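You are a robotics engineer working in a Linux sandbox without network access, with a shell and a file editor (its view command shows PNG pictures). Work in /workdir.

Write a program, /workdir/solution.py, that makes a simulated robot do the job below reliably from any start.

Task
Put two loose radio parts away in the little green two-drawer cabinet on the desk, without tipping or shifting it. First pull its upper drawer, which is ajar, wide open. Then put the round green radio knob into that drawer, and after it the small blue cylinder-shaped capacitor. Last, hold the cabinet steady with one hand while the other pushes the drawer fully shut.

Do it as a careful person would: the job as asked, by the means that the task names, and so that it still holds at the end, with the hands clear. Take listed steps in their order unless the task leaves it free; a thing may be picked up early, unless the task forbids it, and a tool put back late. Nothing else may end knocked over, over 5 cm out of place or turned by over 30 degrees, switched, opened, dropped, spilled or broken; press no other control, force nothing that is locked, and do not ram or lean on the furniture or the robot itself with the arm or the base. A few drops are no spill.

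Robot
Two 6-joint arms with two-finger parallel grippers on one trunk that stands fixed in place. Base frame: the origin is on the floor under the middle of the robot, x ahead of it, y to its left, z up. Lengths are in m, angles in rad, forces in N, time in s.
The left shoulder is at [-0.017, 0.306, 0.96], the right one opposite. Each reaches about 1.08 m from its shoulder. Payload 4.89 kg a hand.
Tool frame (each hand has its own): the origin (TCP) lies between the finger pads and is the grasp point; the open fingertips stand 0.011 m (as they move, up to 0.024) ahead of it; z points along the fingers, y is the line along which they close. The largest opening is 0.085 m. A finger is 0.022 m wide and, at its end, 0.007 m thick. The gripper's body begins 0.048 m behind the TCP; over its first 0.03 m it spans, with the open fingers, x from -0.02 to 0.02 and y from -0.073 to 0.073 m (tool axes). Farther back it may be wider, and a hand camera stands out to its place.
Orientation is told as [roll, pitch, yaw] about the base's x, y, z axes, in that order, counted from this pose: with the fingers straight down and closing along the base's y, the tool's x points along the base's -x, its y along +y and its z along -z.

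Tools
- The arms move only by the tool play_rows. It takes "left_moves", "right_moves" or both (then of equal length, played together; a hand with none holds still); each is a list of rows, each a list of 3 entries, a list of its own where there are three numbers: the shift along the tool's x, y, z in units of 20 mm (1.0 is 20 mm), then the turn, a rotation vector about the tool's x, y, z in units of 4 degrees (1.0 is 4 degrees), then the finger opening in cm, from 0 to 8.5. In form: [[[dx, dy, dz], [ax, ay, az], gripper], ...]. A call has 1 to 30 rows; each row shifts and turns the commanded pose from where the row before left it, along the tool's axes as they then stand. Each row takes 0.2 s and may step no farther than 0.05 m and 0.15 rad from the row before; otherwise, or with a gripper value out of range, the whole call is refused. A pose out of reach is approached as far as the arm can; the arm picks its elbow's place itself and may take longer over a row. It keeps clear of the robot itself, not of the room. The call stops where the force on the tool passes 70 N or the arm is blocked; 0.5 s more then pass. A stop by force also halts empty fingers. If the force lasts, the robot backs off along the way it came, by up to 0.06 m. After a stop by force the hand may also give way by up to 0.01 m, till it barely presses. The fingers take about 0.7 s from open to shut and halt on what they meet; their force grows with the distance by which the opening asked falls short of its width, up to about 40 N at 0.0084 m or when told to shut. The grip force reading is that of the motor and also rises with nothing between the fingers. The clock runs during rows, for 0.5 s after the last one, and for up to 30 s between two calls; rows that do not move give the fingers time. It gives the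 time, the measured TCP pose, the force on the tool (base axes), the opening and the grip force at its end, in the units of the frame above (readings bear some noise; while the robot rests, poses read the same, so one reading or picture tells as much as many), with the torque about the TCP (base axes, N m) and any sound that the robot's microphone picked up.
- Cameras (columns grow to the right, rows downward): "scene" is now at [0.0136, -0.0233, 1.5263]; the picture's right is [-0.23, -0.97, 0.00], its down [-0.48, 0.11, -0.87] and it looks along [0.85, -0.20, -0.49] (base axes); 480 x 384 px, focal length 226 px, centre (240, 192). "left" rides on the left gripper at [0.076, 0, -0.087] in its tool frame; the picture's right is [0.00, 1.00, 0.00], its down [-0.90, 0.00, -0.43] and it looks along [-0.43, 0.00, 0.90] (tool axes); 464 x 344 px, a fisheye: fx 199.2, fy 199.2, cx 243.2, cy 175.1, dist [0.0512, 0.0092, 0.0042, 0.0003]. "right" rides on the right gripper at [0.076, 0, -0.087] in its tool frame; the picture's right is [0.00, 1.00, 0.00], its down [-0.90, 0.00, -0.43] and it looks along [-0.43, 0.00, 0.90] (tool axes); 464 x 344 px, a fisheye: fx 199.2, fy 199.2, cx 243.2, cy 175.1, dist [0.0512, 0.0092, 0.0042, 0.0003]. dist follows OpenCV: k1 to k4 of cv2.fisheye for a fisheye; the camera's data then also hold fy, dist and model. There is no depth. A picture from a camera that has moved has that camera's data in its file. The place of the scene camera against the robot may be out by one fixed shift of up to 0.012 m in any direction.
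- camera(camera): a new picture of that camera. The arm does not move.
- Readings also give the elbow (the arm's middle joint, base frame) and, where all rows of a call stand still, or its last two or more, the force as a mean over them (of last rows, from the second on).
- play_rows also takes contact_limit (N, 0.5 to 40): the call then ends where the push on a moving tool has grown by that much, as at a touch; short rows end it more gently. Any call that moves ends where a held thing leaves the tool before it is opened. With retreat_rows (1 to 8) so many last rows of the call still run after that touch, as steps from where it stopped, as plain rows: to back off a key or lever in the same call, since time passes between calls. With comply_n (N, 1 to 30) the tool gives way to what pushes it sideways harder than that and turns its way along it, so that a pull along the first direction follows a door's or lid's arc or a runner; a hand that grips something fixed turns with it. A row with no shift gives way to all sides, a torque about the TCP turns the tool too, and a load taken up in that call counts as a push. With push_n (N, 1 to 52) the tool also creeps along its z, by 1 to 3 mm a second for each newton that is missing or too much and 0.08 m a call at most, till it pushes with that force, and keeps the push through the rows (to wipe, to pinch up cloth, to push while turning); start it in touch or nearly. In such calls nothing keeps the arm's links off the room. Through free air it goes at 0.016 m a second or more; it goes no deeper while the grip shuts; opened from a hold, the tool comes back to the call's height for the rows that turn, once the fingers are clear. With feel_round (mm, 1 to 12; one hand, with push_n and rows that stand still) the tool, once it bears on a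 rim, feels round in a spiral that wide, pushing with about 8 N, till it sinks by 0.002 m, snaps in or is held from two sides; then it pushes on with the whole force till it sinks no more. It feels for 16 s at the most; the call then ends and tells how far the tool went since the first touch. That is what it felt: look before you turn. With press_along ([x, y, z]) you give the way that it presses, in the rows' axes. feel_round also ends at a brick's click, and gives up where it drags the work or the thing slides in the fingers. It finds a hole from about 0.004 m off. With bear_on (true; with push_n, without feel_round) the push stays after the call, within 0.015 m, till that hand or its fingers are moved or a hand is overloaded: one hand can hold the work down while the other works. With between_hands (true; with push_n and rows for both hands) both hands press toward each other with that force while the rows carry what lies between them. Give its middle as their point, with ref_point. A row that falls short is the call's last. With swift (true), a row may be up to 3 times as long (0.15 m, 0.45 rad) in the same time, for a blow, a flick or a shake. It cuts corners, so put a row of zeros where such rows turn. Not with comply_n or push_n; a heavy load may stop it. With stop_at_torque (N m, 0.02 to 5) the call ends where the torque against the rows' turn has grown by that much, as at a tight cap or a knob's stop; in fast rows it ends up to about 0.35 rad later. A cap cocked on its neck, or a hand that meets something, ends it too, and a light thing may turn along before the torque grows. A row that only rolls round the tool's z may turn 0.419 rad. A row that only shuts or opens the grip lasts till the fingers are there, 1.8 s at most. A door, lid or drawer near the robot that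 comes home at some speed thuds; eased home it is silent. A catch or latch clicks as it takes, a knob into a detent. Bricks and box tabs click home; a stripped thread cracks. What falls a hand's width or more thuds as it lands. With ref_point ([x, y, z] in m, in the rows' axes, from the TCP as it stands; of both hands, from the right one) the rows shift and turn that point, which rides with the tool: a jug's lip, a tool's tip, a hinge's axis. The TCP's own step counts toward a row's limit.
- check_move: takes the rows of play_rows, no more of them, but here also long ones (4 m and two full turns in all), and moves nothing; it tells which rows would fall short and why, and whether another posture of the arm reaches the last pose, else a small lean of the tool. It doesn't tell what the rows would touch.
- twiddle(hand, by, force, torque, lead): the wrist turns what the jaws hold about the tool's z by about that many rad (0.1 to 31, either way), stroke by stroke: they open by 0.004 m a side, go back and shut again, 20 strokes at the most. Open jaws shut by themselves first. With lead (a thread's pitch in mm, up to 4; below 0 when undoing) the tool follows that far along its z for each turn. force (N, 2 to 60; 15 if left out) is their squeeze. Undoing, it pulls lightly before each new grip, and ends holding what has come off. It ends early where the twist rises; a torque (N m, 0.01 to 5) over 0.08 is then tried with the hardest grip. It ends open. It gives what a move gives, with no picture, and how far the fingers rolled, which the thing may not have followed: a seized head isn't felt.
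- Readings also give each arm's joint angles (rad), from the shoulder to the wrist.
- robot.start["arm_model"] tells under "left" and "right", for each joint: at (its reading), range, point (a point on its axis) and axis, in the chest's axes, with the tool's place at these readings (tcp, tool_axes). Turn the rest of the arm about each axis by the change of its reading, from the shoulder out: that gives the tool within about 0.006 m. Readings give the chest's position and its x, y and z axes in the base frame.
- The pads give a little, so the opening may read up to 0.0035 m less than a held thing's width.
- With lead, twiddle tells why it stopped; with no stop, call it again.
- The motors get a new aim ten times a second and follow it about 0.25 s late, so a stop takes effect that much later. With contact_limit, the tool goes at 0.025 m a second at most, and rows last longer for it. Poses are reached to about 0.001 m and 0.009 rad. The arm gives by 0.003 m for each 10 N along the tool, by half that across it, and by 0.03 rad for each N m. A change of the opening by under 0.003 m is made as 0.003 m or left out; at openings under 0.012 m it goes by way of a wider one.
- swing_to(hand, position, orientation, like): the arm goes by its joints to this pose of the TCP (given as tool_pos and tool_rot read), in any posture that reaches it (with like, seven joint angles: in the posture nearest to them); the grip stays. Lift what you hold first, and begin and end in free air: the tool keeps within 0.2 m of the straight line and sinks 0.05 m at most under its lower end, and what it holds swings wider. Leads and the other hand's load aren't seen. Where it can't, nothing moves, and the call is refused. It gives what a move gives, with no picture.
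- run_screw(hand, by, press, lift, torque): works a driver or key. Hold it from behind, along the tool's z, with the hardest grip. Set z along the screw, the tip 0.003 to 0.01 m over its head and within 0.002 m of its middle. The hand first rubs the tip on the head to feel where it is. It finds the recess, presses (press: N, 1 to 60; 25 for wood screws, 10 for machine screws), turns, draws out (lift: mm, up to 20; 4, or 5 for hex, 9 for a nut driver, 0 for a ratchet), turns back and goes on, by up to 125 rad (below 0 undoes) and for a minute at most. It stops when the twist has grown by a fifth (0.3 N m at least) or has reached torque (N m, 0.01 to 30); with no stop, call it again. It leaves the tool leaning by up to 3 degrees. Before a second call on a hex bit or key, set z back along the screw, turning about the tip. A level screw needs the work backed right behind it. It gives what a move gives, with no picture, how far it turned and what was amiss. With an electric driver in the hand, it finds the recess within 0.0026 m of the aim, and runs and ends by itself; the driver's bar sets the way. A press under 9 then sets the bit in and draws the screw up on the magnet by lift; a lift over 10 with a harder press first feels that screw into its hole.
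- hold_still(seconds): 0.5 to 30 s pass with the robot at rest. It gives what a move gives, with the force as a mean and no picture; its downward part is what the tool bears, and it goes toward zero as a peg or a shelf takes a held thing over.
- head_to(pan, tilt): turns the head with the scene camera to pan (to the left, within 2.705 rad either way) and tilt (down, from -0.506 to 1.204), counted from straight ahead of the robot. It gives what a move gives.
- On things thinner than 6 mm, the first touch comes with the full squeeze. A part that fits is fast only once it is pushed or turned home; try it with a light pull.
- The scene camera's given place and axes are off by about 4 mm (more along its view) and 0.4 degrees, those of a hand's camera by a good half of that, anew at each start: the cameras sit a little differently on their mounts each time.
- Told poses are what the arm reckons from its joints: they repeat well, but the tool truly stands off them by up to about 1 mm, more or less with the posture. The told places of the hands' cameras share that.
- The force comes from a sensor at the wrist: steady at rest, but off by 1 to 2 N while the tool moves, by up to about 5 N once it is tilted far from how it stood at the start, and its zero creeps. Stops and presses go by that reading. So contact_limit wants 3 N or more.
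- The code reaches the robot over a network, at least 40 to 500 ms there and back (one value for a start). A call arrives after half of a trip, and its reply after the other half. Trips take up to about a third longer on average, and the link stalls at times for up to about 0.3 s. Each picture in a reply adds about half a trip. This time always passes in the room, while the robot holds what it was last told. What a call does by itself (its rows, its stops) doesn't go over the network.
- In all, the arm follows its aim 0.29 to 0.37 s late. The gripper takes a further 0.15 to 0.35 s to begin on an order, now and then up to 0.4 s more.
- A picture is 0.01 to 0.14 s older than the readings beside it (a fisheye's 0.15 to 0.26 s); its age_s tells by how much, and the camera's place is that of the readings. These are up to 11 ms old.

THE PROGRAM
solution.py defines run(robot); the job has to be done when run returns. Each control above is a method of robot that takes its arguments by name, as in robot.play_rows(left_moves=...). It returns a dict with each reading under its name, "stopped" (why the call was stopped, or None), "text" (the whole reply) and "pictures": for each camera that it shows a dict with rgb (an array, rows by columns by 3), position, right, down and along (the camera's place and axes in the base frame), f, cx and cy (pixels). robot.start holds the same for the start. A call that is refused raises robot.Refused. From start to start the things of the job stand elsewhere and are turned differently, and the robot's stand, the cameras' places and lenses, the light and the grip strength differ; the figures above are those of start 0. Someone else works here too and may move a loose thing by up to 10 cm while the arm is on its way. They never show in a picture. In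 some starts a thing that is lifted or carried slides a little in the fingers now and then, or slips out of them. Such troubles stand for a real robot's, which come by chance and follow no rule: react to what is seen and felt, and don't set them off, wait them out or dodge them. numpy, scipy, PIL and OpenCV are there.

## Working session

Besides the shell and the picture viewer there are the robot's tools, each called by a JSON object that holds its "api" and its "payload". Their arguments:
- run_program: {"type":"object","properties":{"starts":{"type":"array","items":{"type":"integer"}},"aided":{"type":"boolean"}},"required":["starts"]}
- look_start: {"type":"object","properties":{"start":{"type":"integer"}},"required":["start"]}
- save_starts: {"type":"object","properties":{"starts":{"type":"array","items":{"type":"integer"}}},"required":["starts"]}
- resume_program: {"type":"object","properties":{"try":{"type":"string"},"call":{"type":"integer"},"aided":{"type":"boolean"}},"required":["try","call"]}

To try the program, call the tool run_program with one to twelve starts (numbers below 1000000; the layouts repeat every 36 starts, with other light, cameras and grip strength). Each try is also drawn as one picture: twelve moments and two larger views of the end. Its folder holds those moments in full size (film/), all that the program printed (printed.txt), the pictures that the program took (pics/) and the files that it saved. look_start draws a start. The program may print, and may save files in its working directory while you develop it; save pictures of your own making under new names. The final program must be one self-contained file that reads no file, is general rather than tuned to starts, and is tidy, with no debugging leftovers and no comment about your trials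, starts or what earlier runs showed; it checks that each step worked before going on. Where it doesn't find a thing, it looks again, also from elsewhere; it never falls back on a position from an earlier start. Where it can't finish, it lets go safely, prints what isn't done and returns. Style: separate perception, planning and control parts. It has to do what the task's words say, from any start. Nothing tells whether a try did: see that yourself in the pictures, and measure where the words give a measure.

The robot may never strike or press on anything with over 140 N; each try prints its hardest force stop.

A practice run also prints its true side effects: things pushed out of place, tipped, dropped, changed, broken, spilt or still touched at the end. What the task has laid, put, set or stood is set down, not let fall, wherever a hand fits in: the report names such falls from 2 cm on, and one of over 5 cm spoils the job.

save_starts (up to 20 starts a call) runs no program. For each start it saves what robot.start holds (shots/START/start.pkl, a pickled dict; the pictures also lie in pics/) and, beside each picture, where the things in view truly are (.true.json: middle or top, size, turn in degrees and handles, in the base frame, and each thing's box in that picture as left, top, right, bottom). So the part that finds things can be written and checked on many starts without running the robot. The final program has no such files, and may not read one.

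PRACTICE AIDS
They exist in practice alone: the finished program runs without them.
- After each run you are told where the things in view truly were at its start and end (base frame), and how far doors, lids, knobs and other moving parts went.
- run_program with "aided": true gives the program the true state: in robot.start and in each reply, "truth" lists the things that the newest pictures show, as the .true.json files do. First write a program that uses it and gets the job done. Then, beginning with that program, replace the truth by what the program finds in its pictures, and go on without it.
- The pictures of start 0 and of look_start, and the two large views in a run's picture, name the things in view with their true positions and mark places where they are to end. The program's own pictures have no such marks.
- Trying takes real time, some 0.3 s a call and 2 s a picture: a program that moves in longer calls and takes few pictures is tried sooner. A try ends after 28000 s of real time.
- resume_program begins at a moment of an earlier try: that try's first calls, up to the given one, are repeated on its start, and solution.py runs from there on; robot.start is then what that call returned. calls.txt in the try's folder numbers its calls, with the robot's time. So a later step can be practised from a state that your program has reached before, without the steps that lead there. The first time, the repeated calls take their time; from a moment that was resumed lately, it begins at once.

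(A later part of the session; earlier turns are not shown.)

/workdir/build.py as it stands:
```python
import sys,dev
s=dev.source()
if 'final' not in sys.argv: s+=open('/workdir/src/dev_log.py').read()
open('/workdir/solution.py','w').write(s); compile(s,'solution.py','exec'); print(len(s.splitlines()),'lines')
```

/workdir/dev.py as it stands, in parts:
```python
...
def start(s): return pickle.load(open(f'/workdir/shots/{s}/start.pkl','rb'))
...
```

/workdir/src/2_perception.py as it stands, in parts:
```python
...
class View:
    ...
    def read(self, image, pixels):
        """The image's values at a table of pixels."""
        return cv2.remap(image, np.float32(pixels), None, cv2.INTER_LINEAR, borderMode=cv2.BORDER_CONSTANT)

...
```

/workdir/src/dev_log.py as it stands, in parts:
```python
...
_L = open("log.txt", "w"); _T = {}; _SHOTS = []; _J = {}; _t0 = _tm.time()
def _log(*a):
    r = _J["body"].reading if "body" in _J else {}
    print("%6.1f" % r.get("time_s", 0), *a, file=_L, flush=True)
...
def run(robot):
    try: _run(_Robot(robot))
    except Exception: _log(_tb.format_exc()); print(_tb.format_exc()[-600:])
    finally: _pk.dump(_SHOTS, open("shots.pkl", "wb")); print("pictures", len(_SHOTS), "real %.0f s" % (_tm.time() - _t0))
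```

```bash
cd /workdir; cat src/2_perception.py
```

```text
# ======================================================================================
# Perception
# ======================================================================================

def ramp(value, start, end):
    """0 up to start, 1 from end on."""
    return np.clip((value - start) / (end - start), 0, 1)


class View:
    """One picture with its camera, its colour classes, and the robot's own parts that may hide things."""

    def __init__(self, picture, balls):
        self.origin = np.array(picture["position"], float)
        self.axes = np.array([picture["right"], picture["down"], picture["along"]], float)
        self.focal = np.array([picture["f"], picture.get("fy", picture["f"])])
        self.middle = np.array([picture["cx"], picture["cy"]])
        self.lens = np.r_[picture["dist"][::-1], 1.0] if picture.get("model") == "fisheye" else None
        self.rgb = cv2.GaussianBlur(np.float32(picture["rgb"]), (0, 0), 0.7)
        apart = np.linalg.norm(balls[0] - self.origin, axis=1) > balls[1] + 0.025
        self.balls = balls[0][apart], balls[1][apart]

        # Colours are taken against the brightest pixels, which are desk and paper.
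        logs = np.log(self.rgb + 8)
        darkest = self.rgb.min(2)
        usable = self.rgb.max(2) < 250
        logs -= np.median(logs[usable & (darkest >= np.percentile(darkest[usable], 88))], axis=0)
        self.light = logs[..., 1]
        green, blue = logs[..., 1] - logs[..., 0], logs[..., 2] - logs[..., 1]
        self.pale = ramp(self.light, -0.95, -0.65) * ramp(np.hypot(green, blue), 0.2, 0.12)
        self.green = ramp(green, 0.25, 0.4) * ramp(blue, 0.15, 0.05)
        self.teal = ramp(green, 0.1, 0.2) * ramp(blue, 0.22, 0.12) * ramp(self.light, -0.25, -0.45)
        self.cabinet = np.maximum(self.teal, 0.6 * ramp(self.light, -1.5, -1.9))
        around = cv2.medianBlur(np.uint8(np.clip(128 + 200 * blue, 0, 255)), 61)
        bluer = blue - (np.float32(around) - 127.5) / 200
        self.tints = {KNOB: ramp(bluer, -0.03, -0.11) * ramp(blue, 0.0, -0.08) * ramp(green, 0.05, 0.16),
                      CAPACITOR: ramp(bluer, 0.04, 0.16) * ramp(blue, 0.03, 0.13) * ramp(green, -0.08, 0.0)}

    def remounted(self, mount):
        """The same picture with the camera shifted and turned (three numbers each, in its own axes)."""
        view = copy(self)
        view.origin = self.origin + mount[:3] @ self.axes
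        view.axes = Rotation.from_rotvec(mount[3:]).as_matrix() @ self.axes
        return view

    def project(self, points):
        seen = (points - self.origin) @ self.axes.T
        if self.lens is None:
            return self.middle + self.focal * seen[..., :2] / np.maximum(seen[..., 2:], 1e-3)
        off = np.hypot(seen[..., 0], seen[..., 1]) + 1e-12
        angle = np.arctan2(off, seen[..., 2])
        return self.middle + self.focal * seen[..., :2] * (angle * np.polyval(self.lens, angle ** 2) / off)[..., None]

    def rays(self, pixels):
        flat = (pixels - self.middle) / self.focal
        off = np.linalg.norm(flat, axis=-1, keepdims=True) + 1e-12
        angle = np.arctan(off)
        if self.lens is not None:
            for _ in range(10):
                angle = off / np.polyval(self.lens, angle ** 2)
        return np.concatenate([np.sin(angle) * flat / off, np.cos(angle)], -1) @ self.axes

    def inside(self, pixels, border=2):
        within = ((pixels >= border) & (pixels < np.array(self.rgb.shape[1::-1]) - 1 - border)).all(-1)
        if self.lens is None:
            return within
        return within & (np.linalg.norm((pixels - self.middle) / self.focal, axis=-1) < 1.12)

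    def read(self, image, pixels):
        """The image's values at a table of pixels."""
        return cv2.remap(image, np.float32(pixels), None, cv2.INTER_LINEAR, borderMode=cv2.BORDER_CONSTANT)

    def hidden(self, points, margin=0.003):
        """Which points lie behind the robot's own parts."""
        distance = np.linalg.norm(points - self.origin, axis=-1, keepdims=True)
        centres, radii = self.balls[0] - self.origin, self.balls[1]
        along = (points - self.origin) / distance @ centres.T
        crossing = dot(centres, centres) - along ** 2 < (radii + margin) ** 2
        return (crossing & (along > 0) & (along < distance + radii)).any(-1)

    def free(self, image):
        """The image with zeros wherever the robot or the lens's rim is."""
        rows, columns = image.shape
        pixels = np.stack(np.meshgrid(np.arange(1.5, columns, 4), np.arange(1.5, rows, 4)), -1)
        usable = self.inside(pixels, 0) & ~self.hidden(self.origin + 2 * self.rays(pixels), 0.002)
        return image * cv2.resize(np.float32(usable), (columns, rows))

    def edge_offsets(self, pixels, normals, reach):
        """For each pixel, how far along its normal the nearest clear colour step lies, and its strength."""
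        steps = np.arange(-reach - 1, reach + 1.1, 0.5)
        line, along = pixels[:, None] + steps[:, None] * normals[:, None], normals[:, None, ::-1] * [1, -1]
        profile = np.mean([self.read(self.rgb, line + k * along) for k in (-1.5, 0, 1.5)], axis=0)
        slope = np.linalg.norm(profile[:, 2:] - profile[:, :-2], axis=2)
        before, here, after, steps = slope[:, :-2], slope[:, 1:-1], slope[:, 2:], steps[2:-2]
        worth = np.sqrt(here) * np.exp(-(steps / reach) ** 2) * ((here >= before) & (here > after))
        each, peak = np.arange(len(pixels)), worth.argmax(1)
        before, here, after = before[each, peak], here[each, peak], after[each, peak]
        nudge = 0.25 * (before - after) / np.minimum(before - 2 * here + after, -1e-6)
        return steps[peak] + np.clip(nudge, -0.25, 0.25), here * (worth[each, peak] > 0)


def find_desk(views, rng):
    """The desk's frame from its pale top and the green cupboard under it, or None."""
    patches = [("pale", 1.0, grid([0.01, -0.8, 0], [0.45, 0.7, 0], (4, 8, 1))),
               ("pale", 1.0, grid([0.003, -0.9, 0], [0.025, 0.7, 0], (3, 16, 1))),
               ("pale", -1.0, grid([-0.03, -0.9, -0.03], [-0.005, 0.7, -0.03], (3, 16, 1))),
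               ("green", 0.7, grid([0.04, 0.05, -0.6], [0.04, 0.75, -0.15], (1, 6, 4))),
               ("green", 0.5, grid([0.04, 0.004, -0.6], [0.04, 0.04, -0.15], (1, 4, 5))),
               ("green", -0.5, grid([0.04, -0.04, -0.6], [0.04, -0.004, -0.15], (1, 4, 5)))]
    images = [{name: view.free(getattr(view, name)) for name in ("pale", "green")} for view in views]

    def cost(trials):
        yaw, ahead, aside = trials.T[..., None]
        total = 0
        for name, weight, patch in patches:
            points = (level(yaw) * (ahead + patch[:, 0])[..., None] + (DESK_HEIGHT + patch[:, 2:]) * UP
                      + level(yaw + np.pi / 2) * (aside + patch[:, 1])[..., None])
            total -= weight * np.mean([v.read(i[name], v.project(points)).mean(1) for v, i in zip(views, images)], 0)
        return total

    (yaw, ahead, aside), best = search(cost, [-1.6, 0.25, -1.2], [1.6, 1.1, 0.8], rng, 4000, 12)
    origin = ahead * level(yaw) + aside * level(yaw + np.pi / 2)
    return Frame(*origin[:2], yaw) if best < -1.0 else None


def spot_cabinet(views, desk):
    """A rough middle of the cabinet: where a body of its size is teal in all views. None if nowhere."""
    places = desk.to_base(grid([*WORK_AREA[0], 0], [*WORK_AREA[1], 0], (36, 65, 1)))
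    points = places[:, None] + grid([-0.045, -0.045, 0.02], [0.045, 0.045, 0.19], (3, 3, 4))
    teal, seen = 0, 0
    for view in views:
        pixels = view.project(points)
        teal += view.read(view.free(view.teal), pixels).mean(1)
        seen += view.read(view.free(np.ones_like(view.teal)), pixels).mean(1)
    share = teal / (seen + 0.5)
    return places[share > 0.9 * share.max()].mean(0) if share.max() > 0.4 else None


def outline_cabinet(view, near, slide, rng):
    """Guesses at the cabinet's pose from above: both ways round of the outline that best covers its colour."""
    size, step = 220, 0.003
    plane = near * [1, 1, 0] + (grid([0, 0, 0], [size - 1, size - 1, 0], (size, size, 1)) - [size / 2, size / 2, 0]) * step
    pixels = view.project(plane + (DESK_HEIGHT + CABINET_TOP) * UP).reshape(size, size, 2).transpose(1, 0, 2)
    vote = view.read(view.free(2 * view.cabinet - 1), pixels)
    shape = Cabinet(0.0, 0.0, 0.0, slide)
    corners = np.concatenate([grid(*box, (2, 2, 2)) for box in (shape.body[0], shape.front[0])]) - [slide / 2, 0, 0]

    def cost(trials):
        totals = []
        for trial in trials:
            rays = Frame(*trial).to_base(corners) - view.origin
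            flat = view.origin + rays * (DESK_HEIGHT + CABINET_TOP - view.origin[2]) / rays[:, 2:] - near
            mask = np.zeros((size, size), np.uint8)
            cv2.fillConvexPoly(mask, cv2.convexHull(np.int32((flat[:, :2] / step + size / 2) * 8)), 1, shift=3)
            totals.append(-cv2.mean(vote, mask)[0] * cv2.countNonZero(mask))
        return np.array(totals)

    (x, y, yaw), _ = search(cost, [*near[:2] - 0.15, -np.pi], [*near[:2] + 0.15, np.pi], rng, 2500)
    return [Cabinet(*([x, y] - slide / 2 * level(way)[:2]), way, slide) for way in (yaw, yaw + np.pi)]


class Edges:
    """The points on the cabinet's edges that a view should show, with their normals in the picture."""

    def __init__(self, view, cabinet):
        moving = np.r_[cabinet.front, cabinet.walls[:2]]
        table = np.array([np.r_[a + (b - a) * t, unit(b - a), slides]
                          for slides, boxes in enumerate((cabinet.body, moving)) for box in boxes for a, b in box_edges(box)
                          for t in np.linspace(0, 1, int(np.linalg.norm(b - a) / 0.005) + 2)[1:-1]])
        local, eye = table[:, :3], cabinet.to_local(view.origin)
        points = cabinet.to_base(local)
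        pixels = view.project(points)
        normals = unit(view.project(cabinet.to_base(local + 0.001 * table[:, 3:6])) - pixels)[:, ::-1] * [1, -1]
        behind, ahead = (cast(eye, view.rays(pixels + side * normals) @ cabinet.axes, cabinet.sheets)[1] for side in (-1.2, 1.2))
        use = ((cast(eye, unit(local - eye), cabinet.boxes)[0] > np.linalg.norm(local - eye, axis=1) - 0.001)
               & (behind != ahead) & view.inside(pixels, 4) & ~view.hidden(points, 0.004))
        self.slides, self.pixels = table[use, 6], pixels[use]
        self.local = local[use] - np.outer(self.slides * cabinet.slide, [1, 0, 0])
        self.normals = np.where(behind[:, None] < 0, -normals, normals)[use]
        self.outline = ((behind < 0) | (ahead < 0))[use]

    def points(self, state):
        """Where they are for a cabinet's state (x, y, yaw, slide), or for many."""
        x, y, yaw, slide = np.moveaxis(state, -1, 0)[..., None]
        out, across = self.local[:, 0] + self.slides * slide, self.local[:, 1]
        flat = x + out * np.cos(yaw) - across * np.sin(yaw), y + out * np.sin(yaw) + across * np.cos(yaw)
        return np.stack([*flat, np.broadcast_to(DESK_HEIGHT + self.local[:, 2], out.shape)], -1)


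def settle_cabinet(view, guess, rng, span=(0.016, 0.016, 0.12, 0.016)):
    """Move a guess to where the outline has the cabinet's colour inside, and the inner edges show."""
    edges = Edges(view, guess)
    if len(edges.local) < 40:
        return guess
    relief = np.sqrt(cv2.GaussianBlur(view.rgb[..., 1], (0, 0), 1.0))

    def cost(trials):
        pixels = view.project(edges.points(trials))

        def step(image, reach):
            return view.read(image, pixels - reach * edges.normals) - view.read(image, pixels + reach * edges.normals)

        colour = (step(view.cabinet, 1.5) + step(view.cabinet, 4)) * edges.outline
        return 0.01 * (((trials - guess.state) / span) ** 2).sum(1) - (colour + np.tanh(np.abs(step(relief, 1.2)))).mean(1)

    state, _ = search(cost, guess.state - span, guess.state + span, rng, 400, 7)
    return Cabinet(*state[:3], np.clip(state[3], 0, TRAVEL))


def overhang(view, cabinet):
    """The share of the strip just ahead of the drawer that has the cabinet's colour, as if the drawer were farther out."""
    local = grid([0.003, -0.045, FRONT_TOP], [0.012, 0.045, FRONT_TOP], (4, 12, 1)) + [FRONT_OUTER + cabinet.slide, 0, 0]
    points, eye = cabinet.to_base(local), cabinet.to_local(view.origin)
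    pixels = view.project(points)
    use = np.isinf(cast(eye, unit(local - eye), cabinet.boxes + [[-0.001], [0.001]])[0]) & view.inside(pixels) & ~view.hidden(points)
    return view.read(view.teal, pixels[None])[0] @ use / (use.sum() + 2)


def fit_cabinet(views, guess, mount_spread=(1e-5, 1e-5)):
    """Draw the cabinet's edges onto those in the pictures.

    Given some spread (shift, turn), the mount of the camera that took them all is fitted as well.
    Gives the cabinet, the mount, and the share of edges that agree in the worst picture.
    """
    start, spread = np.r_[guess.state, np.zeros(6)], np.r_[0.01, 0.01, 0.1, 0.01, np.repeat(mount_spread, 3)]
    state = start
    for reach in (4, 3, 2) if len(views) == 1 else (6, 5, 4, 3, 2):
        matches = []
        for view in views:
            edges = Edges(view.remounted(state[4:]), Cabinet(*state[:4]))
            if len(edges.local) < 40:
                return guess, start[4:], 0.0
            offsets, strength = view.edge_offsets(edges.pixels, edges.normals, reach)
            matches.append((view, edges, edges.pixels + offsets[:, None] * edges.normals, strength))

        def gaps(trial):
            return [dot(view.remounted(trial[4:]).project(edges.points(trial[:4])) - found, edges.normals)
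                    for view, edges, found, _ in matches]

        weight = np.concatenate([ramp(strength, 1.5, 12) * np.where(edges.outline, 1.0, 0.7) for _, edges, _, strength in matches])
        state = least_squares(lambda trial: np.r_[weight * np.concatenate(gaps(trial)), (trial - start) / spread], state,
                              loss="soft_l1", f_scale=reach / 6, x_scale=spread, xtol=1e-4, ftol=1e-4).x
    cabinet = Cabinet(*state[:3], np.clip(state[3], -0.002, TRAVEL + 0.002))
    agreement = min(np.average((np.abs(gap) < 1.2) & (strength > 2.5), weights=np.where(edges.outline, 1.0, 0.4))
                    - 0.5 * ramp(overhang(view.remounted(state[4:]), cabinet), 0.2, 0.55)
                    for gap, (view, edges, _, strength) in zip(gaps(state), matches))
    return cabinet, state[4:], agreement


def locate_cabinet(view, guess, rng):
    """The cabinet in one view, near a guess or else anywhere around it, and the share of its edges that agree."""
    def guesses():
        yield guess
        yield settle_cabinet(view, guess, rng)
        for slide in (guess.slide, *np.linspace(0, TRAVEL, 5)):
            yield from (settle_cabinet(view, rough, rng) for rough in outline_cabinet(view, guess.middle, slide, rng))

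    fits = []
    for start in guesses():
        cabinet, _, agreement = fit_cabinet([view], start)
        fits.append((cabinet, agreement))
        best = max(fits, key=lambda fit: fit[1])
        if len(fits) % 2 == 0 and best[1] > 0.78 - 0.01 * len(fits):
            break
    return best


def part_cover(kind, origin, rays, centres, axes):
    """Which rays meet the coloured faces of a part, for each of many centres and axes."""
    height = kind.cylinders[-1][2]
    eye = origin - centres
    eye_along, ray_along = dot(eye, axes)[:, None], axes @ rays.T
    ray_along = np.where(np.abs(ray_along) < 1e-6, 1e-6, ray_along)
    a, b = 1.000001 - ray_along ** 2, eye @ rays.T - eye_along * ray_along
    cover = False
    for radius, foot, top in kind.cylinders:
        square = b ** 2 - a * (dot(eye, eye)[:, None] - eye_along ** 2 - radius ** 2)
        root = np.sqrt(np.maximum(square, 0))
        ends = [(end - height / 2 - eye_along) / ray_along for end in (foot, top)]
        enter, leave = np.maximum((-b - root) / a, np.minimum(*ends)), np.minimum((root - b) / a, np.maximum(*ends))
        hit = (square > 0) & (enter < leave)
        if kind is CAPACITOR:  # its top is bare metal inside a thin rim
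            off = a * enter ** 2 + 2 * b * enter + dot(eye, eye)[:, None] - eye_along ** 2
            hit &= (off > (0.85 * radius) ** 2) | (ray_along > 0)
        cover |= hit
    return cover


def resting_place(origin, ray, kind, desk, cabinet):
    """Where a part seen along a ray would be: on the cabinet, in its drawer or on the desk. None if nowhere."""
    def at(support):
        return origin + ray * (DESK_HEIGHT + support + kind.cylinders[-1][2] / 2 - origin[2]) / ray[2]

    def in_sight(place):
        blocked = min(cast(frame.to_local(origin), ray[None] @ frame.axes, boxes)[0][0]
                      for frame, boxes in ((cabinet, cabinet.sheets), (desk, KEEP_OUT)))
        return blocked > np.linalg.norm(place - origin)

    on_top, in_drawer, on_desk = at(CABINET_TOP), at(TRAY_FLOOR), at(0.0)
    flat = desk.to_local(on_desk)[:2]
    options = ((on_top, (np.abs(cabinet.to_local(on_top)[:2]) < [HALF_LENGTH - 0.005, HALF_WIDTH - 0.005]).all()),
               (in_drawer, cabinet.holds(in_drawer)),
               (on_desk, ((flat > WORK_AREA[0]) & (flat < WORK_AREA[1])).all()))
    return next((place for place, borne in options if borne and in_sight(place)), None)


def spot_parts(view, kind, desk, cabinet):
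    """Blobs of the part's colour and size, as (likeness, place)."""
    tint = view.free(view.tints[kind])
    count, labels, stats, middles = cv2.connectedComponentsWithStats(
        cv2.morphologyEx(np.uint8(cv2.GaussianBlur(tint, (0, 0), 0.8) > 0.35), cv2.MORPH_CLOSE, np.ones((3, 3), np.uint8)))
    spots = []
    for label in np.flatnonzero(stats[1:, cv2.CC_STAT_AREA] >= 5) + 1:
        ray = view.rays(middles[label])
        place = resting_place(view.origin, ray, kind, desk, cabinet) if ray[2] < -0.3 else None
        if place is None:
            continue
        blob, distance = labels == label, np.linalg.norm(place - view.origin)
        scale = distance / view.focal[0]
        area = tint[blob].sum() * scale ** 2 / kind.shown_area
        width, length = (np.sort(cv2.minAreaRect(cv2.findNonZero(np.uint8(blob)))[1]) + 1) * scale
        surroundings = cv2.circle(np.zeros(tint.shape, np.uint8), np.int32(middles[label]), int(0.04 / scale), 1, -1)
        alone = tint[blob].sum() / tint[surroundings > 0].sum()
        likeness = (ramp(area, 0.0, 1.0) * ramp(area, 4.0, 2.5) * ramp(length, 0.055, 0.04) * ramp(width, 0.004, 0.012)
                    * ramp(alone, 0.35, 0.65))
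        if likeness > 0.1:
            spots.append((likeness * ramp(distance, 1.0, 0.3), place))
    return spots


def fit_part(views, kind, near, rng):
    """The pose that best covers the part's colour in close views. Gives the part and its overlap (0 to 1) in the last view."""
    patches = []
    for view in views:
        span = 0.032 * view.focal[0] / np.linalg.norm(near - view.origin)
        pixels = view.project(near) + grid([-span, -span], [span, span], (40, 40))
        rays = view.rays(pixels)
        use = view.inside(pixels) & ~view.hidden(view.origin + rays * np.linalg.norm(near - view.origin), 0.0)
        patches.append((view.origin, np.float32(rays[use]), view.read(view.tints[kind], pixels[None])[0][use]))
    model = Part(kind, near, UP)
    support = near[2] - model.height / 2

    def parts(trials, rise):
        axes = level(trials[:, 3]) * np.sqrt(1 - rise ** 2) + rise * UP
        return np.c_[trials[:, :2], support + trials[:, 2] + model.depth(rise)], axes

    def overlap(trials, rise):
        shares = []
        for origin, rays, tint in patches:
            cover = part_cover(kind, np.float32(origin), rays, *map(np.float32, parts(trials, rise)))
            both = cover @ tint
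            shares.append(both / (cover.sum(1) + tint.sum() - both + 1))
        return np.array(shares)

    fits = []
    for rise, bias in ((1.0, 0.04), (0.0, 0.0)) if kind is CAPACITOR else ((1.0, 0.0),):
        trial, cost = search(lambda t: 3 * t[:, 2] - overlap(t, rise).mean(0), [*near[:2] - 0.015, 0.0, -np.pi],
                             [*near[:2] + 0.015, 0.025, np.pi], rng, 400, 7)
        centres, axes = parts(trial[None], rise)
        fits.append((bias - cost, Part(kind, centres[0], axes[0]), overlap(trial[None], rise)[-1, 0]))
    return max(fits, key=lambda fit: fit[0])[1:]


class World:
    """What is known of the room: the desk's frame, the cabinet, the parts, and which places have been seen."""

    def __init__(self, desk, cabinet):
        self.desk, self.cabinet = desk, cabinet
        self.parts, self.trust, self.lifted, self.stored = {}, {}, set(), set()
        self.lookalikes = {kind: np.zeros((0, 3)) for kind in KINDS}
        places = grid([*WORK_AREA[0] + 0.02, 0.01], [*WORK_AREA[1] - 0.02, 0.01], (25, 47, 1))
        self.places = desk.to_base(places[box_distance(places + 0.02 * UP, KEEP_OUT) > 0.02])
        self.bare = np.zeros(len(self.places), bool)
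        self.unseen = {kind: np.ones(len(self.places), bool) for kind in KINDS}

    def move_cabinet(self, cabinet):
        """Take a new finding of the cabinet; what lies in its drawer goes along."""
        for kind in self.stored:
            part, old = self.parts[kind], self.cabinet
            centre = cabinet.to_base(old.to_local(part.centre) + [cabinet.slide - old.slide, 0, 0])
            self.parts[kind] = Part(kind, centre, cabinet.axes @ (part.axis @ old.axes))
        self.cabinet = cabinet

    def shown(self, view, points):
        """Which points a view shows from near by and at a slant, with nothing known in the way."""
        eye, distance = self.cabinet.to_local(view.origin), np.linalg.norm(points - view.origin, axis=1)
        depth, _ = cast(eye, unit(self.cabinet.to_local(points) - eye), self.cabinet.sheets + [[-0.004], [0.004]])
        depth = np.minimum(depth, cast(self.desk.to_local(view.origin), unit(points - view.origin) @ self.desk.axes, KEEP_OUT)[0])
        return ((distance < 0.5) & (depth > distance) & (view.origin[2] - points[:, 2] < 0.985 * distance)
                & view.inside(view.project(points), 12) & ~view.hidden(points, 0.008))

    def note(self, view, kinds):
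        """Take in where a view shows these loose parts, and where it shows none."""
        shown = self.shown(view, self.places)
        patches = view.project(self.places[shown, None] + grid([-0.02, -0.02, -0.01], [0.02, 0.02, -0.01], (3, 3, 1)))
        if shown.any():
            self.bare[shown] = view.read(view.pale, patches).min(1) > 0.5
        for kind in kinds:
            self.unseen[kind] &= ~shown
            if kind in self.parts and self.shown(view, self.parts[kind].centre[None])[0]:
                self.trust[kind] *= 0.3
            for likeness, place in spot_parts(view, kind, self.desk, self.cabinet):
                possible = kind in self.lifted or place[2] < DESK_HEIGHT + TRAY_FLOOR
                if possible and likeness > self.trust.get(kind, 0) and (np.linalg.norm(self.lookalikes[kind] - place, axis=1) > 0.02).all():
                    self.put(Part(kind, place, UP), likeness)

    def put(self, part, trust=1.0):
        self.parts[part.kind], self.trust[part.kind] = part, trust

    def forget(self, kind):
        self.parts.pop(kind, None)
        self.trust.pop(kind, None)

    def lose(self, kind):
        """Forget where a part is; every place has to be looked at anew."""
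        self.forget(kind)
        self.unseen[kind][:] = True

    def unseen_places(self, kind):
        beside = box_distance(self.cabinet.to_local(self.places), self.cabinet.body) > 0.012
        return self.places[self.unseen[kind] & beside]

    def free_places(self, kind):
        """Bare places with room for a hand all round, even with the drawer open."""
        room = np.minimum(box_distance(self.desk.to_local(self.places), KEEP_OUT) + 0.03,
                          box_distance(self.cabinet.to_local(self.places + 0.1 * UP), self.cabinet.slid(TRAVEL).boxes))
        for other in self.parts.values():
            if other.kind is not kind:
                room = np.minimum(room, np.linalg.norm(self.places - other.centre, axis=1) + 0.02)
        return self.places[self.bare & (room > 0.09) & (self.desk.to_local(self.places)[:, 0] > 0.07)]
```

```bash
cd /workdir; cat t_links.py; cat t_plan.py; cat dev.py; cat lay.py; ls runs | tail -30; ls shots | wc -l
```

```text
import sys; sys.path.insert(0,'/workdir')
import dev,pickle,numpy as np,cv2
S=dev.load(); arm=dev.mk_arms(S,dev.start(0))['right']
D=[]
for r in ('014_start16','014_start13','016_start16'):
  for j,st,s,mv in pickle.load(open(f'/workdir/runs/{r}/probe.pkl','rb')):
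    cab=S.Cabinet(*st); pan,lift,bend,nod=j[:4]; out=S.level(arm.side*pan); l=arm.side*np.cross(S.UP,out)
    le=lambda t:np.sin(t)*out+np.cos(t)*S.UP
    w=arm.base+arm.upper*le(lift)+arm.fore*le(lift+bend); F=np.stack([le(lift+bend),l,le(lift+bend-np.pi/2)],1)
    G=np.stack([le(lift+bend-nod+np.pi/2),l,le(lift+bend-nod)],1)
    pts=cab.to_base(np.r_[S.grid([-.08,-.06,.2],[.08,.06,.2],(81,61,1)),S.grid([.109,-.0585,.195],[.109,.0585,.195],(1,60,1))])
    D.append(dict(hit=bool(s),mv=mv,f=(pts-w)@F,g=(pts-w)@G,j=j))
def cyl(p,axis,c,lo,hi,r):
    o=[i for i in range(3) if i!=axis]; a=np.hypot(p[:,o[0]]-c[0],p[:,o[1]]-c[1])-r; b=np.maximum(lo-p[:,axis],p[:,axis]-hi)
    return (np.hypot(np.maximum(a,0),np.maximum(b,0))+np.minimum(np.maximum(a,b),0)).min()
def model(x,d,kind):
    f,g=d['f'],d['g']
    A=cyl(f,1,(x[0],0),x[1],x[2],x[3]) if kind==0 else cyl(f,0,(x[0],0),x[1],x[2],x[3]) if kind==1 else cyl(g,1,(x[0],0),x[1],x[2],x[3])
    return np.array([A,cyl(g,0,(0.134,0),x[4],0.1,x[5]),cyl(f,0,(0.007,0),-.39,-.02,x[6])])
if __name__=='__main__':
  from scipy.optimize import differential_evolution as de
  for kind in (0,1):
    def res(x): 
        v=np.array([model(x,d,kind).min() for d in D]); return np.array([(a-0.001 if d['hit'] else min(a,0) if d['mv']<.003 else 0) for a,d in zip(v,D)])
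    from scipy.optimize import least_squares
    best=None
    for t in range(8):
        x0=np.array([0,-.05,.06,.058,-.06,.042,.036])+np.random.default_rng(t).normal(size=7)*.006
        r=least_squares(res,x0,loss='soft_l1',f_scale=.002,diff_step=None,max_nfev=30,x_scale=.01)
        if best is None or r.cost<best.cost: best=r
    print(kind,best.x,best.cost)
    if True:
        for d in D: m=model(best.x,d,kind); print(' ','HIT' if d['hit'] else 'f  ',(m*1e3).round(0),'mv%.0f'%(d['mv']*1e3),end=' |') if (d['hit'] or m.min()<0.003) else 0
        print()
from dev import *
import lay,time,sys,json,os
S=load(); rng=np.random.default_rng(0)
NOB=(np.full((1,3),9.),np.zeros(1))
def D(p,o=None): return '%s c%.1f m%.1f %2.0fd %s'%(p.hand[0],p.cost,p.margin,np.degrees(S.lean(p.motion.path(p.choice,W)[-1])),why(P,p,NOB))
def setup(s):
    global W,P,rest
    d=start(s); arms=mk_arms(S,d); T=lay.layout(s); f=lay.desk_true(s)
    W=S.World(S.Frame(*lay.to_base(f,[0,-.253,0])[:2],f[2]),true_cab(S,T))
    extra=json.load(open('knobs.json')) if os.path.exists('knobs.json') else {}
    k=extra.get(str(s)) or T.get('radio knob',{}).get('centre')
    if k: W.parts[S.KNOB]=S.Part(S.KNOB,np.array(k),S.UP)
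    W.parts[S.CAPACITOR]=S.Part(S.CAPACITOR,W.desk.to_base([.145,.103,.020]),S.UP)
    P=S.Planner(arms,W,rng); rest={h:arms[h].balls(np.delete(d[h+'_joint angles'],2),.085,True) for h in arms}
    return W,P,rest
if __name__=='__main__':
  for s in map(int,sys.argv[1:]):
    t=time.time(); setup(s); o=[]
    pr=P.plan_pair([S.Pull()],-.025); o.append('PULL '+(' | '.join(map(D,pr)) if pr else 'NONE'))
    W.cabinet=W.cabinet.slid(.112)
    for k in list(W.parts):
        part=W.parts[k]; opts=[]; bad=[]
        for h in S.HANDS:
            g=P.plan(h,S.Grasp(part),rest[S.OTHER[h]])
            if g.margin<.4: bad.append(D(g)); continue
            held=g.motion.held_part(g.motion.path(g.choice,W)[-1])
            pl=P.plan(h,S.SetDown(held),rest[S.OTHER[h]]); opts.append((g.cost+pl.cost,g,pl,held))
        if not opts:
            W.cabinet=W.cabinet.slid(.025); g=min((P.plan(h,S.Grasp(part),rest[S.OTHER[h]]) for h in S.HANDS),key=lambda p:p.cost)
            o.append(k.name+' NONE %s; ajar: %s'%(W.desk.to_local(part.centre)[:2].round(3),D(g))); W.cabinet=W.cabinet.slid(.112); del W.parts[k]; continue
        _,g,pl,held=min(opts,key=lambda x:x[0]); dn=pl.motion.path(pl.choice,W)[1]; txt=k.name[:4]+' '+D(g)+' > '+D(pl)
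        W.parts[k]=S.Part(k,dn.carry(held.centre[None])[0],dn.turn(held.axis))
        o.append(txt+' %s'%(W.cabinet.to_local(W.parts[k].centre)[:2].round(3)))
    pr=P.plan_pair([S.Push(o,0.) for o in S.Touch.OPENINGS],.025); o.append('PUSH '+(' | '.join(map(D,pr)) if pr else 'NONE'))
    print(s,'%.0fs'%(time.time()-t),*o,sep='  ',flush=True)
import glob,pickle,types,sys
import numpy as np
def source(): return ''.join(open(f).read() for f in sorted(glob.glob('/workdir/src/[0-9]_*.py')))
def load():
    import os,importlib.util
    p=f'/tmp/built_{os.getpid()}.py'; open(p,'w').write(source())
    spec=importlib.util.spec_from_file_location('built',p); m=importlib.util.module_from_spec(spec); sys.modules['built']=m; spec.loader.exec_module(m); return m
NAMES='reach joint furnL furnH deskL deskH cabL cabH parts self other'.split()
def why(P,p,other):
    path=p.motion.path(p.choice,P.world); ch=p.motion.checks(path,P.world)
    M=np.array([P.margins(p.hand,*P.arms[p.hand].inverse(c.pose),c,p.motion,other) for c in ch])
    return ','.join('%s%.1f'%(NAMES[i],M[:,i].min()) for i in np.argsort(M.min(0))[:3] if M[:,i].min()<1)
np.set_printoptions(precision=4,suppress=True,linewidth=200)
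def start(s): return pickle.load(open(f'/workdir/shots/{s}/start.pkl','rb'))
def rd_pose(S,r,h): return S.Pose(np.array(r[h+'_tool_pos']), S.Rotation.from_euler('xyz',r[h+'_tool_rot']).as_matrix()*[-1,1,-1])
def rd_balls(S,arms,r):
    b=[arms[h].balls(np.delete(r[h+'_joint angles'],2),round(min(r[h+'_width'],.085),3)) for h in arms]
    return np.r_[b[0][0],b[1][0]],np.r_[b[0][1],b[1][1]]
def mk_arms(S,d): return {h:S.Arm(d['arm_model'][h],np.array(d['chest position'])) for h in('right','left')}
def true_cab(S,T):
    t=T['card file']; d=T['upper card file drawer']
    h=np.array(d['handles'][0]); c=np.array(t['centre']); y1=np.arctan2(*(h-c)[1::-1]); y2=np.radians(t['yaw']-90)
    y=np.angle(np.exp(1j*y1)+np.exp(1j*y2))
    return S.Cabinet(c[0],c[1],y,d['now'])
import json,pickle,numpy as np
def layout(s):
    T={}
    for c in ['scene','right','left']:
        for t in json.load(open(f'/workdir/shots/{s}/pics/000_{c}.true.json'))['things']:
            T[t['name']]=t
    return T
if __name__=='__main__':
  for s in range(36):
    T=layout(s); c=np.array(T['card file']['centre'][:2]); y=np.radians(T['card file']['yaw']-90); a=np.array([np.cos(y),np.sin(y)]); b=np.array([-a[1],a[0]])
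    cs=[c+i*.08*a+j*.06*b for i in(-1,1) for j in(-1,1)]
    L=np.array([.06,.42]);R=np.array([.06,-.42])
    k=T.get('radio knob'); 
    print(s,'head %4d'%np.degrees(np.arctan2(a[1],a[0])),'L ctr %.3f near %.3f'%(np.linalg.norm(c-L),min(np.linalg.norm(p-L) for p in cs)),'R ctr %.3f handle_open R %.3f L %.3f'%(np.linalg.norm(c-R),np.linalg.norm(c+.213*a-R),np.linalg.norm(c+.213*a-L)), ('knob R %.3f L %.3f  cabframe %.3f %.3f'%(np.linalg.norm(k['centre'][:2]-R),np.linalg.norm(k['centre'][:2]-L),(k['centre'][:2]-c)@a,(k['centre'][:2]-c)@b)) if k else '')
def desk_true(s):
    T=layout(s%36)
    if s%36==0: c,y=[.78,-.15],-90
    elif s%36==6: c,y=[.763,.197],-45
    else: c,y=T['capacitor']['centre'][:2],T['capacitor']['yaw']
    th=np.radians(y+90); R=np.array([[np.cos(th),-np.sin(th)],[np.sin(th),np.cos(th)]])
    return np.r_[np.array(c)-R@[.145,-.15],th]
def to_base(f,P):
    P=np.array(P,float); c,s=np.cos(f[2]),np.sin(f[2])
    return np.stack([f[0]+c*P[...,0]-s*P[...,1],f[1]+s*P[...,0]+c*P[...,1],P[...,2]],-1)
002_start1
004_start0
005_start13
005_start4
006_start4
007_start4
008_start4
009_start0
009_start4
010_start1
010_start13
010_start15
010_start18
010_start29
010_start6
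011_start0
012_start0
013_start31
014_start13
014_start16
015_start0
015_start31
016_start16
016_start28
36
```

```bash
cd /workdir; export OMP_NUM_THREADS=1 OPENBLAS_NUM_THREADS=1
python - <<'E'
s=open('src/dev_log.py').read()
s=s.replace('''def _log(*a):
''','''class _Late(BaseException): pass
import threading as _th, os as _os
_LIMIT = 4200
def _kill(): print("WATCHDOG", file=_L, flush=True); _os._exit(3)
_W = _th.Timer(_LIMIT + 300, _kill); _W.daemon = True; _W.start()
def _log(*a):
    if _tm.time() - _t0 > _LIMIT and not _J.get("late"): _J["late"] = 1; raise _Late()
''')
s=s.replace("    except Exception: _log(","    except (Exception, _Late): _log(")
open('src/dev_log.py','w').write(s)
E
python build.py
cat > t_links2.py <<'E'
from t_links import *
for d in D:
    f,g=d['f'],d['g']
    # nearest cabinet point to wrist, to knuckle, etc
    def near(p,c):
        dd=np.linalg.norm(p-c,axis=1); i=dd.argmin(); return '%3.0f %s'%(dd[i]*1e3,(p[i]*1e3).round(0))
    # distance to lateral axis between -0.03..0.07 and 0.09..0.17
    def ax(p,lo,hi):
        m=(p[:,1]>lo)&(p[:,1]<hi)
        if not m.any(): return ' -- '
        r=np.hypot(p[m,0],p[m,2]); i=r.argmin(); return '%3.0f %s'%(r[i]*1e3,(p[m][i]*1e3).round(0))
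    print('HIT' if d['hit'] else '   ','mv%2.0f'%(d['mv']*1e3),'wrist',near(f,0),'| knuckle(g)',near(g,[0,.134,0]),'| head(g)',near(g,[.1,.134,0]))
E
timeout 300 python t_links2.py
```

```text
1801 lines
    mv 0 wrist 119 [-98. -61. -31.] | knuckle(g) 187 [ 18.  40. 160.] | head(g) 203 [ 18.  47. 164.]
HIT mv 1 wrist  77 [-43. -27. -58.] | knuckle(g) 145 [-94.  53. -75.] | head(g) 216 [-65.   9. -64.]
HIT mv 0 wrist  65 [ 43.  -5. -48.] | knuckle(g) 152 [-55.  -4. -33.] | head(g) 210 [-55.  -4. -33.]
HIT mv 0 wrist  65 [ 44.  -5. -48.] | knuckle(g) 154 [-14.  -5. -64.] | head(g) 191 [-14.  -5. -64.]
HIT mv14 wrist  73 [ 31.   9. -65.] | knuckle(g)  79 [  5. 107. -74.] | head(g) 111 [ 36.  64. -57.]
HIT mv 3 wrist  72 [ 34.   5. -64.] | knuckle(g)  80 [-58. 103. -46.] | head(g) 156 [-20.  60. -65.]
    mv 0 wrist  69 [ -4.  30. -62.] | knuckle(g)  44 [-10. 133. -42.] | head(g)  98 [ 20. 117. -54.]
    mv 1 wrist 128 [ 63. 108. -27.] | knuckle(g)  57 [-13. 133. -56.] | head(g)  96 [ 42. 158. -74.]
HIT mv 2 wrist 138 [ 73. 108. -45.] | knuckle(g)  77 [-66. 134. -38.] | head(g) 167 [-56. 152. -56.]
HIT mv 1 wrist  68 [ 56.  13. -38.] | knuckle(g)  67 [ -6. 129. -66.] | head(g)  89 [ 66. 114. -80.]
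HIT mv 1 wrist  68 [ 57.  13. -36.] | knuckle(g)  66 [ -6. 127. -66.] | head(g)  88 [ 66. 116. -79.]
    mv 0 wrist 157 [125.  52. -79.] | knuckle(g) 141 [140. 134. -18.] | head(g)  42 [142. 133.  -5.]
    mv 0 wrist 179 [144.  82. -68.] | knuckle(g) 146 [145. 134. -11.] | head(g)  46 [146. 134.  -4.]
    mv 0 wrist 174 [141.  79. -63.] | knuckle(g) 141 [139. 134.  21.] | head(g)  43 [140. 134.  15.]
    mv 0 wrist 167 [135.  69. -69.] | knuckle(g) 141 [139. 133.  21.] | head(g)  44 [140. 127.  16.]
HIT mv 0 wrist  63 [ 27.  -4. -57.] | knuckle(g) 137 [-69.  17.  11.] | head(g) 206 [-69.  17.  11.]
HIT mv 0 wrist  62 [ 25.  -4. -56.] | knuckle(g) 136 [-49.  17. -50.] | head(g) 196 [-49.  17. -50.]
HIT mv 1 wrist  70 [ 51.  25. -41.] | knuckle(g)  67 [-20. 131. -64.] | head(g)  99 [ 58. 125. -89.]
HIT mv 2 wrist  69 [ 49.  24. -43.] | knuckle(g)  68 [-13. 129. -67.] | head(g)  90 [ 68. 122. -83.]
    mv 1 wrist  84 [ -8.  69. -47.] | knuckle(g)  44 [ -9. 134. -43.] | head(g)  98 [ 22. 167. -50.]
HIT mv 2 wrist 133 [ 76.  99. -46.] | knuckle(g)  75 [-68. 133. -32.] | head(g) 165 [-50. 135. -70.]
    mv 0 wrist 185 [ 105.  102. -113.] | knuckle(g) 145 [144. 135. -21.] | head(g)  46 [146. 134.  -6.]
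    mv 0 wrist 186 [118. 104. -99.] | knuckle(g) 144 [143. 131. -15.] | head(g)  45 [144. 133.  -7.]
    mv 0 wrist 192 [121. 118. -92.] | knuckle(g) 140 [140. 146.  -1.] | head(g)  41 [140. 144.   3.]
    mv 0 wrist 193 [121. 119. -91.] | knuckle(g) 140 [139. 146.   2.] | head(g)  41 [139. 145.   3.]
    mv 0 wrist 103 [-85. -26. -52.] | knuckle(g) 170 [-133.   38.   44.] | head(g) 251 [-109.   -2.   30.]
    mv 1 wrist  81 [-50. -25. -58.] | knuckle(g) 148 [-108.   50.   57.] | head(g) 228 [-91.  18.  41.]
HIT mv 0 wrist  67 [-26. -25. -57.] | knuckle(g) 133 [-95.  60.  56.] | head(g) 213 [-82.  31.  40.]
HIT mv 2 wrist  73 [-19.  -2. -70.] | knuckle(g) 129 [-108.   67.   22.] | head(g) 215 [-90.  33.   5.]
HIT mv 1 wrist  59 [  7.  -0. -58.] | knuckle(g) 110 [-95.  80.   6.] | head(g) 197 [-74.  42. -10.]
HIT mv 1 wrist  65 [ 34.  -0. -55.] | knuckle(g)  96 [-86.  93.   9.] | head(g) 188 [-75.  65.  -7.]
    mv 0 wrist  74 [-22. -41. -57.] | knuckle(g) 185 [-57. -41.  21.] | head(g) 236 [-57. -41.  21.]
    mv 0 wrist  56 [-13.  21. -50.] | knuckle(g) 101 [-80.  74.  15.] | head(g) 184 [-61.  45.   1.]
    mv 0 wrist  63 [-17.  41. -46.] | knuckle(g)  87 [-68.  80.   1.] | head(g) 171 [-44.  43. -16.]
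    mv 0 wrist  77 [-28.  52. -50.] | knuckle(g)  73 [-51.  89.  26.] | head(g) 159 [-51.  89.  26.]
    mv 0 wrist  56 [  4. -42. -36.] | knuckle(g) 180 [-35. -42. -11.] | head(g) 222 [-35. -42. -11.]
HIT mv 1 wrist  70 [ 18.  18. -65.] | knuckle(g)  96 [-83.  87. -16.] | head(g) 182 [-56.  47. -35.]
    mv 0 wrist  50 [  0.  25. -43.] | knuckle(g)  68 [-56.  95.   6.] | head(g) 153 [-36.  65. -11.]
    mv14 wrist  64 [-12.  38. -50.] | knuckle(g)  56 [-46. 102.  -7.] | head(g) 144 [-24.  68. -28.]
    mv 0 wrist  70 [ 29. -63.  -6.] | knuckle(g) 199 [  5. -62. -32.] | head(g) 220 [  5. -62. -32.]
    mv 5 wrist  54 [ 30. -44. -11.] | knuckle(g) 179 [  4. -42. -36.] | head(g) 203 [  4. -42. -36.]
HIT mv 1 wrist  64 [ 37.  -2. -53.] | knuckle(g)  70 [-63. 112. -21.] | head(g) 160 [-46.  79. -38.]
HIT mv 1 wrist  74 [ 34.  10. -65.] | knuckle(g)  75 [-69. 114. -21.] | head(g) 168 [-56.  86. -39.]
HIT mv 4 wrist  71 [ 21.  22. -64.] | knuckle(g)  61 [-46. 125. -39.] | head(g) 144 [-25.  91. -57.]
HIT mv 1 wrist  63 [ 28.  -4. -57.] | knuckle(g)  96 [-87.  99. -20.] | head(g) 187 [-70.  62. -31.]
    mv 0 wrist 118 [-55.  84. -62.] | knuckle(g)  59 [-55. 113.   7.] | head(g) 157 [-55. 113.   7.]
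    mv 0 wrist 154 [-12. 145. -52.] | knuckle(g)  52 [-45. 159.   8.] | head(g) 143 [-33. 186.  -8.]
HIT mv 0 wrist  65 [ 37.   0. -53.] | knuckle(g)  86 [-82. 108.   4.] | head(g) 181 [-74.  83.  -8.]
    mv 0 wrist 108 [-44.  75. -64.] | knuckle(g)  53 [-46. 110. -11.] | head(g) 148 [-46. 110. -11.]
    mv 0 wrist 126 [-56.  85. -74.] | knuckle(g)  49 [-48. 139.   7.] | head(g) 148 [-48. 139.   7.]
HIT mv 0 wrist  65 [ 40.  -0. -51.] | knuckle(g)  75 [-58. 111. -42.] | head(g) 161 [-43.  80. -50.]
HIT mv 3 wrist 105 [-24.  66. -78.] | knuckle(g)  59 [-55. 132. -20.] | head(g) 150 [-44. 110. -36.]
HIT mv 0 wrist 117 [-37.  75. -82.] | knuckle(g)  51 [-31. 139. -40.] | head(g) 137 [-31. 139. -40.]
HIT mv 2 wrist  66 [ 42.   0. -51.] | knuckle(g)  70 [-48. 109. -45.] | head(g) 156 [-44.  99. -49.]
HIT mv 0 wrist  95 [ -5.  52. -80.] | knuckle(g)  59 [-39. 134. -44.] | head(g) 143 [-28. 112. -59.]
HIT mv 1 wrist 103 [-14.  59. -83.] | knuckle(g)  58 [-38. 146. -41.] | head(g) 129 [-13. 137. -62.]
```

```bash
cd /workdir; ls runs/016_start16 runs/014_start16; head -c 5000 runs/016_start16/printed.txt; echo; grep -i "block" runs/016_start16/log.txt | head -20; cat probe_tail2.py
```

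```text
runs/014_start16:
calls.txt
film.png
printed.txt
probe.pkl
solution.py

runs/016_start16:
calls.txt
film
film.png
pics
printed.txt
probe.pkl
solution.py
-0.11 0.0 0.0306 free moved 0.000
-0.08 0.0 0.0350 free moved 0.001
-0.06 0.0 0.0376  the arm was blocked (forearm on something outsid moved 0.000
-0.04 0.0 0.0568  the arm was blocked (forearm on something outsid moved 0.002
-0.02 0.0 0.0547  the arm was blocked (forearm on something outside moved 0.001
0.01 0.0 0.0647  the arm was blocked (forearm on something outsid moved 0.001
no route -0.05 -0.06
-0.05 -0.04 0.0331 free moved 0.000
-0.05 0.045 0.0350 free moved 0.000
-0.05 0.065 0.0284 free moved 0.000
-0.05 0.09 0.0273 free moved 0.000
no route -0.02 -0.06
-0.02 -0.04 0.0302 free moved 0.000
-0.02 0.045 0.0614  the arm was blocked (forearm on something outsid moved 0.001
-0.02 0.065 0.0320 free moved 0.000
-0.02 0.09 0.0320 free moved 0.014
0.02 -0.06 0.0255 free moved 0.000
0.02 -0.04 0.0293 free moved 0.005
0.02 0.045 0.0593  the arm was blocked (forearm on something outsid moved 0.001
0.02 0.065 0.0682  the arm was blocked (forearm on something outside moved 0.001
0.02 0.09 0.0594  the arm was blocked (forearm on something outsid moved 0.004
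-0.07 0.11 0.0625  the arm was blocked (forearm on something outsid moved 0.001
-0.07 0.134 0.0256 free moved 0.000
-0.07 0.16 0.0267 free moved 0.000
-0.05 0.11 0.0651  the arm was blocked (forearm on something outsid moved 0.000
-0.05 0.134 0.0299 free moved 0.000
-0.05 0.16 0.0314 free moved 0.000
-0.03 0.11 0.0652  the arm was blocked (forearm on something outsid moved 0.000
-0.03 0.134 0.0505  the arm was blocked (forearm on something outside moved 0.003
-0.03 0.16 0.0448  the arm was blocked (forearm on something outsid moved 0.000
0.0 0.11 0.0657  the arm was blocked (forearm on something outsid moved 0.002
0.0 0.134 0.0587  the arm was blocked (forearm on something outsid moved 0.000
0.0 0.16 0.0550  the arm was blocked (forearm on something outside moved 0.001


import pickle
def run(robot):
    np.set_printoptions(precision=4, suppress=True, linewidth=200)
    b = Body(robot); h = "right"; arm = b.arms[h]; T = {}; rng = np.random.default_rng(1)
    def see():
        for t in robot.camera(camera="scene")["truth"]: T[t["name"]] = t
        t = T["card file"]; return Cabinet(*t["centre"][:2], np.radians(t["yaw"] - 90), 0.025)
    for t in robot.start["truth"]: T[t["name"]] = t
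    cab = see(); c = np.array(T["capacitor"]["centre"]) if "capacitor" in T else np.array([0.78, -0.15, 0])
    world = World(Frame(c[0] - 0.145, c[1] - 0.103, 0.0), cab); pl = Planner(b.arms, world, rng)
    b.orders[h] = 0.0; out = []
    b.line("left", b.pose("left").moved(np.array([-0.05, 0.3, 0])), 0.03)
    targets = [(a, l) for a in (-0.11, -0.08, -0.06, -0.04, -0.02, 0.01) for l in (0.0,)] + [(a, l) for a in (-0.05, -0.02, 0.02) for l in (-0.06, -0.04, 0.045, 0.065, 0.09)] \
        + [(a, l) for a in (-0.07, -0.05, -0.03, 0.0) for l in (0.11, 0.134, 0.16)]
    for a0, l0 in targets:
        world.cabinet = cab; lean0 = rng.uniform(0.4, 1.0); pitch0 = rng.uniform(-0.3, -0.05)
        top = cab.to_base(grid([-0.08, -0.06, 0.2], [0.08, 0.06, 0.2], (2, 2, 1)))
        def cost(j):
            pose, (C, R) = arm.forward(j); g = gripper(0.0); H = pose.carry(g.rough_centres)
            w = C[:, 20]; a = unit(w - C[:, 7]); l = unit(C[:, 27] - C[:, 21]); flat = unit(a * [1, 1, 0])
            A, L = dot(top - w[:, None], flat[:, None]), dot(top - w[:, None], l[:, None])
            k = (A + (0 if l0 in (0.0, 0.134) else 1 if l0 < 0 or l0 > 0.1 and l0 < 0.12 else -1) * L).argmax(-1); e = np.arange(len(j))
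            dh = (box_distance(cab.to_local(H), cab.boxes) - g.rough_radii).min(-1)
            low = pose.moved(-0.05 * UP); j2, spare = arm.inverse(low)
            ko = np.minimum((box_distance(world.desk.to_local(C - 0.02 * UP), KEEP_OUT) - R).min(-1) - 0.03, (box_distance(world.desk.to_local(H - 0.04 * UP), KEEP_OUT) - g.rough_radii).min(-1))
            P = lambda v: np.maximum(v, 0)
            return (50 * np.abs(A[e, k] - a0) + 50 * np.abs(L[e, k] - l0) + 100 * np.abs(w[:, 2] - 0.935 - 0.08)
                    + 100 * P(0.03 - dh) + 100 * P(0.015 - ko) + 100 * P(DESK_HEIGHT + 0.09 - lowest(pose, 0.0)) + 100 * P(0.002 - spare) + 100 * P(0.002 - arm.inverse(pose.moved(0.03 * UP))[1])
                    + 10 * P(0.15 - np.minimum(j2 - Arm.RANGE[0], Arm.RANGE[1] - j2).min(-1)) + 100 * P(0.04 - ball_gap((H, g.rough_radii), (C[:, :18], R[:18])))
                    + 0.3 * np.abs(j[:, 1] + j[:, 2] - j[:, 3] + lean0) + 0.1 * np.abs(j[:, 5]) + 0.1 * np.abs(j[:, 4] - 1.57))
        j, cst = search(cost, Arm.RANGE[0] + 0.15, Arm.RANGE[1] - 0.15, rng, 6000, 25)
        if cst > 1.2: print("skip", a0, l0, cst); continue
        goal = arm.forward(j)[0]; up = goal.moved(max(DESK_HEIGHT + 0.235 - lowest(goal, 0.0), 0.03) * UP)
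        while arm.inverse(up)[1] < 0.003: up = up.moved(-0.005 * up.axes[:, 2])
        ju, spare = arm.inverse(up)
        poses = pl.route(h, b.joints(h), ju, Carry(0.0, None), b.balls("left"))
        if poses is None: print("no route", a0, l0); continue
        s = b.follow(h, poses) or b.line(h, goal, 0.012, rest=2)
        if s: print("early", s)
        s = s or b.line(h, goal.moved(-0.052 * UP), 0.0012, contact_limit=5)
        b.grip(h, 0.0, 2); jj = b.joints(h); _, (C, R) = arm.forward(jj); before = cab
        b.line(h, goal, 0.012); b.line(h, up, 0.012, rest=2); cab = see()
        print(a0, l0, "%.4f" % (C[20, 2] - 0.935), (s or "free")[:80].split(":")[-1], "moved %.3f" % cab.offset_from(before), flush=True)
        out.append((jj, before.state, s, cab.offset_from(before))); pickle.dump(out, open("probe.pkl", "wb"))grep: runs/016_start16/log.txt: No such file or directory
```

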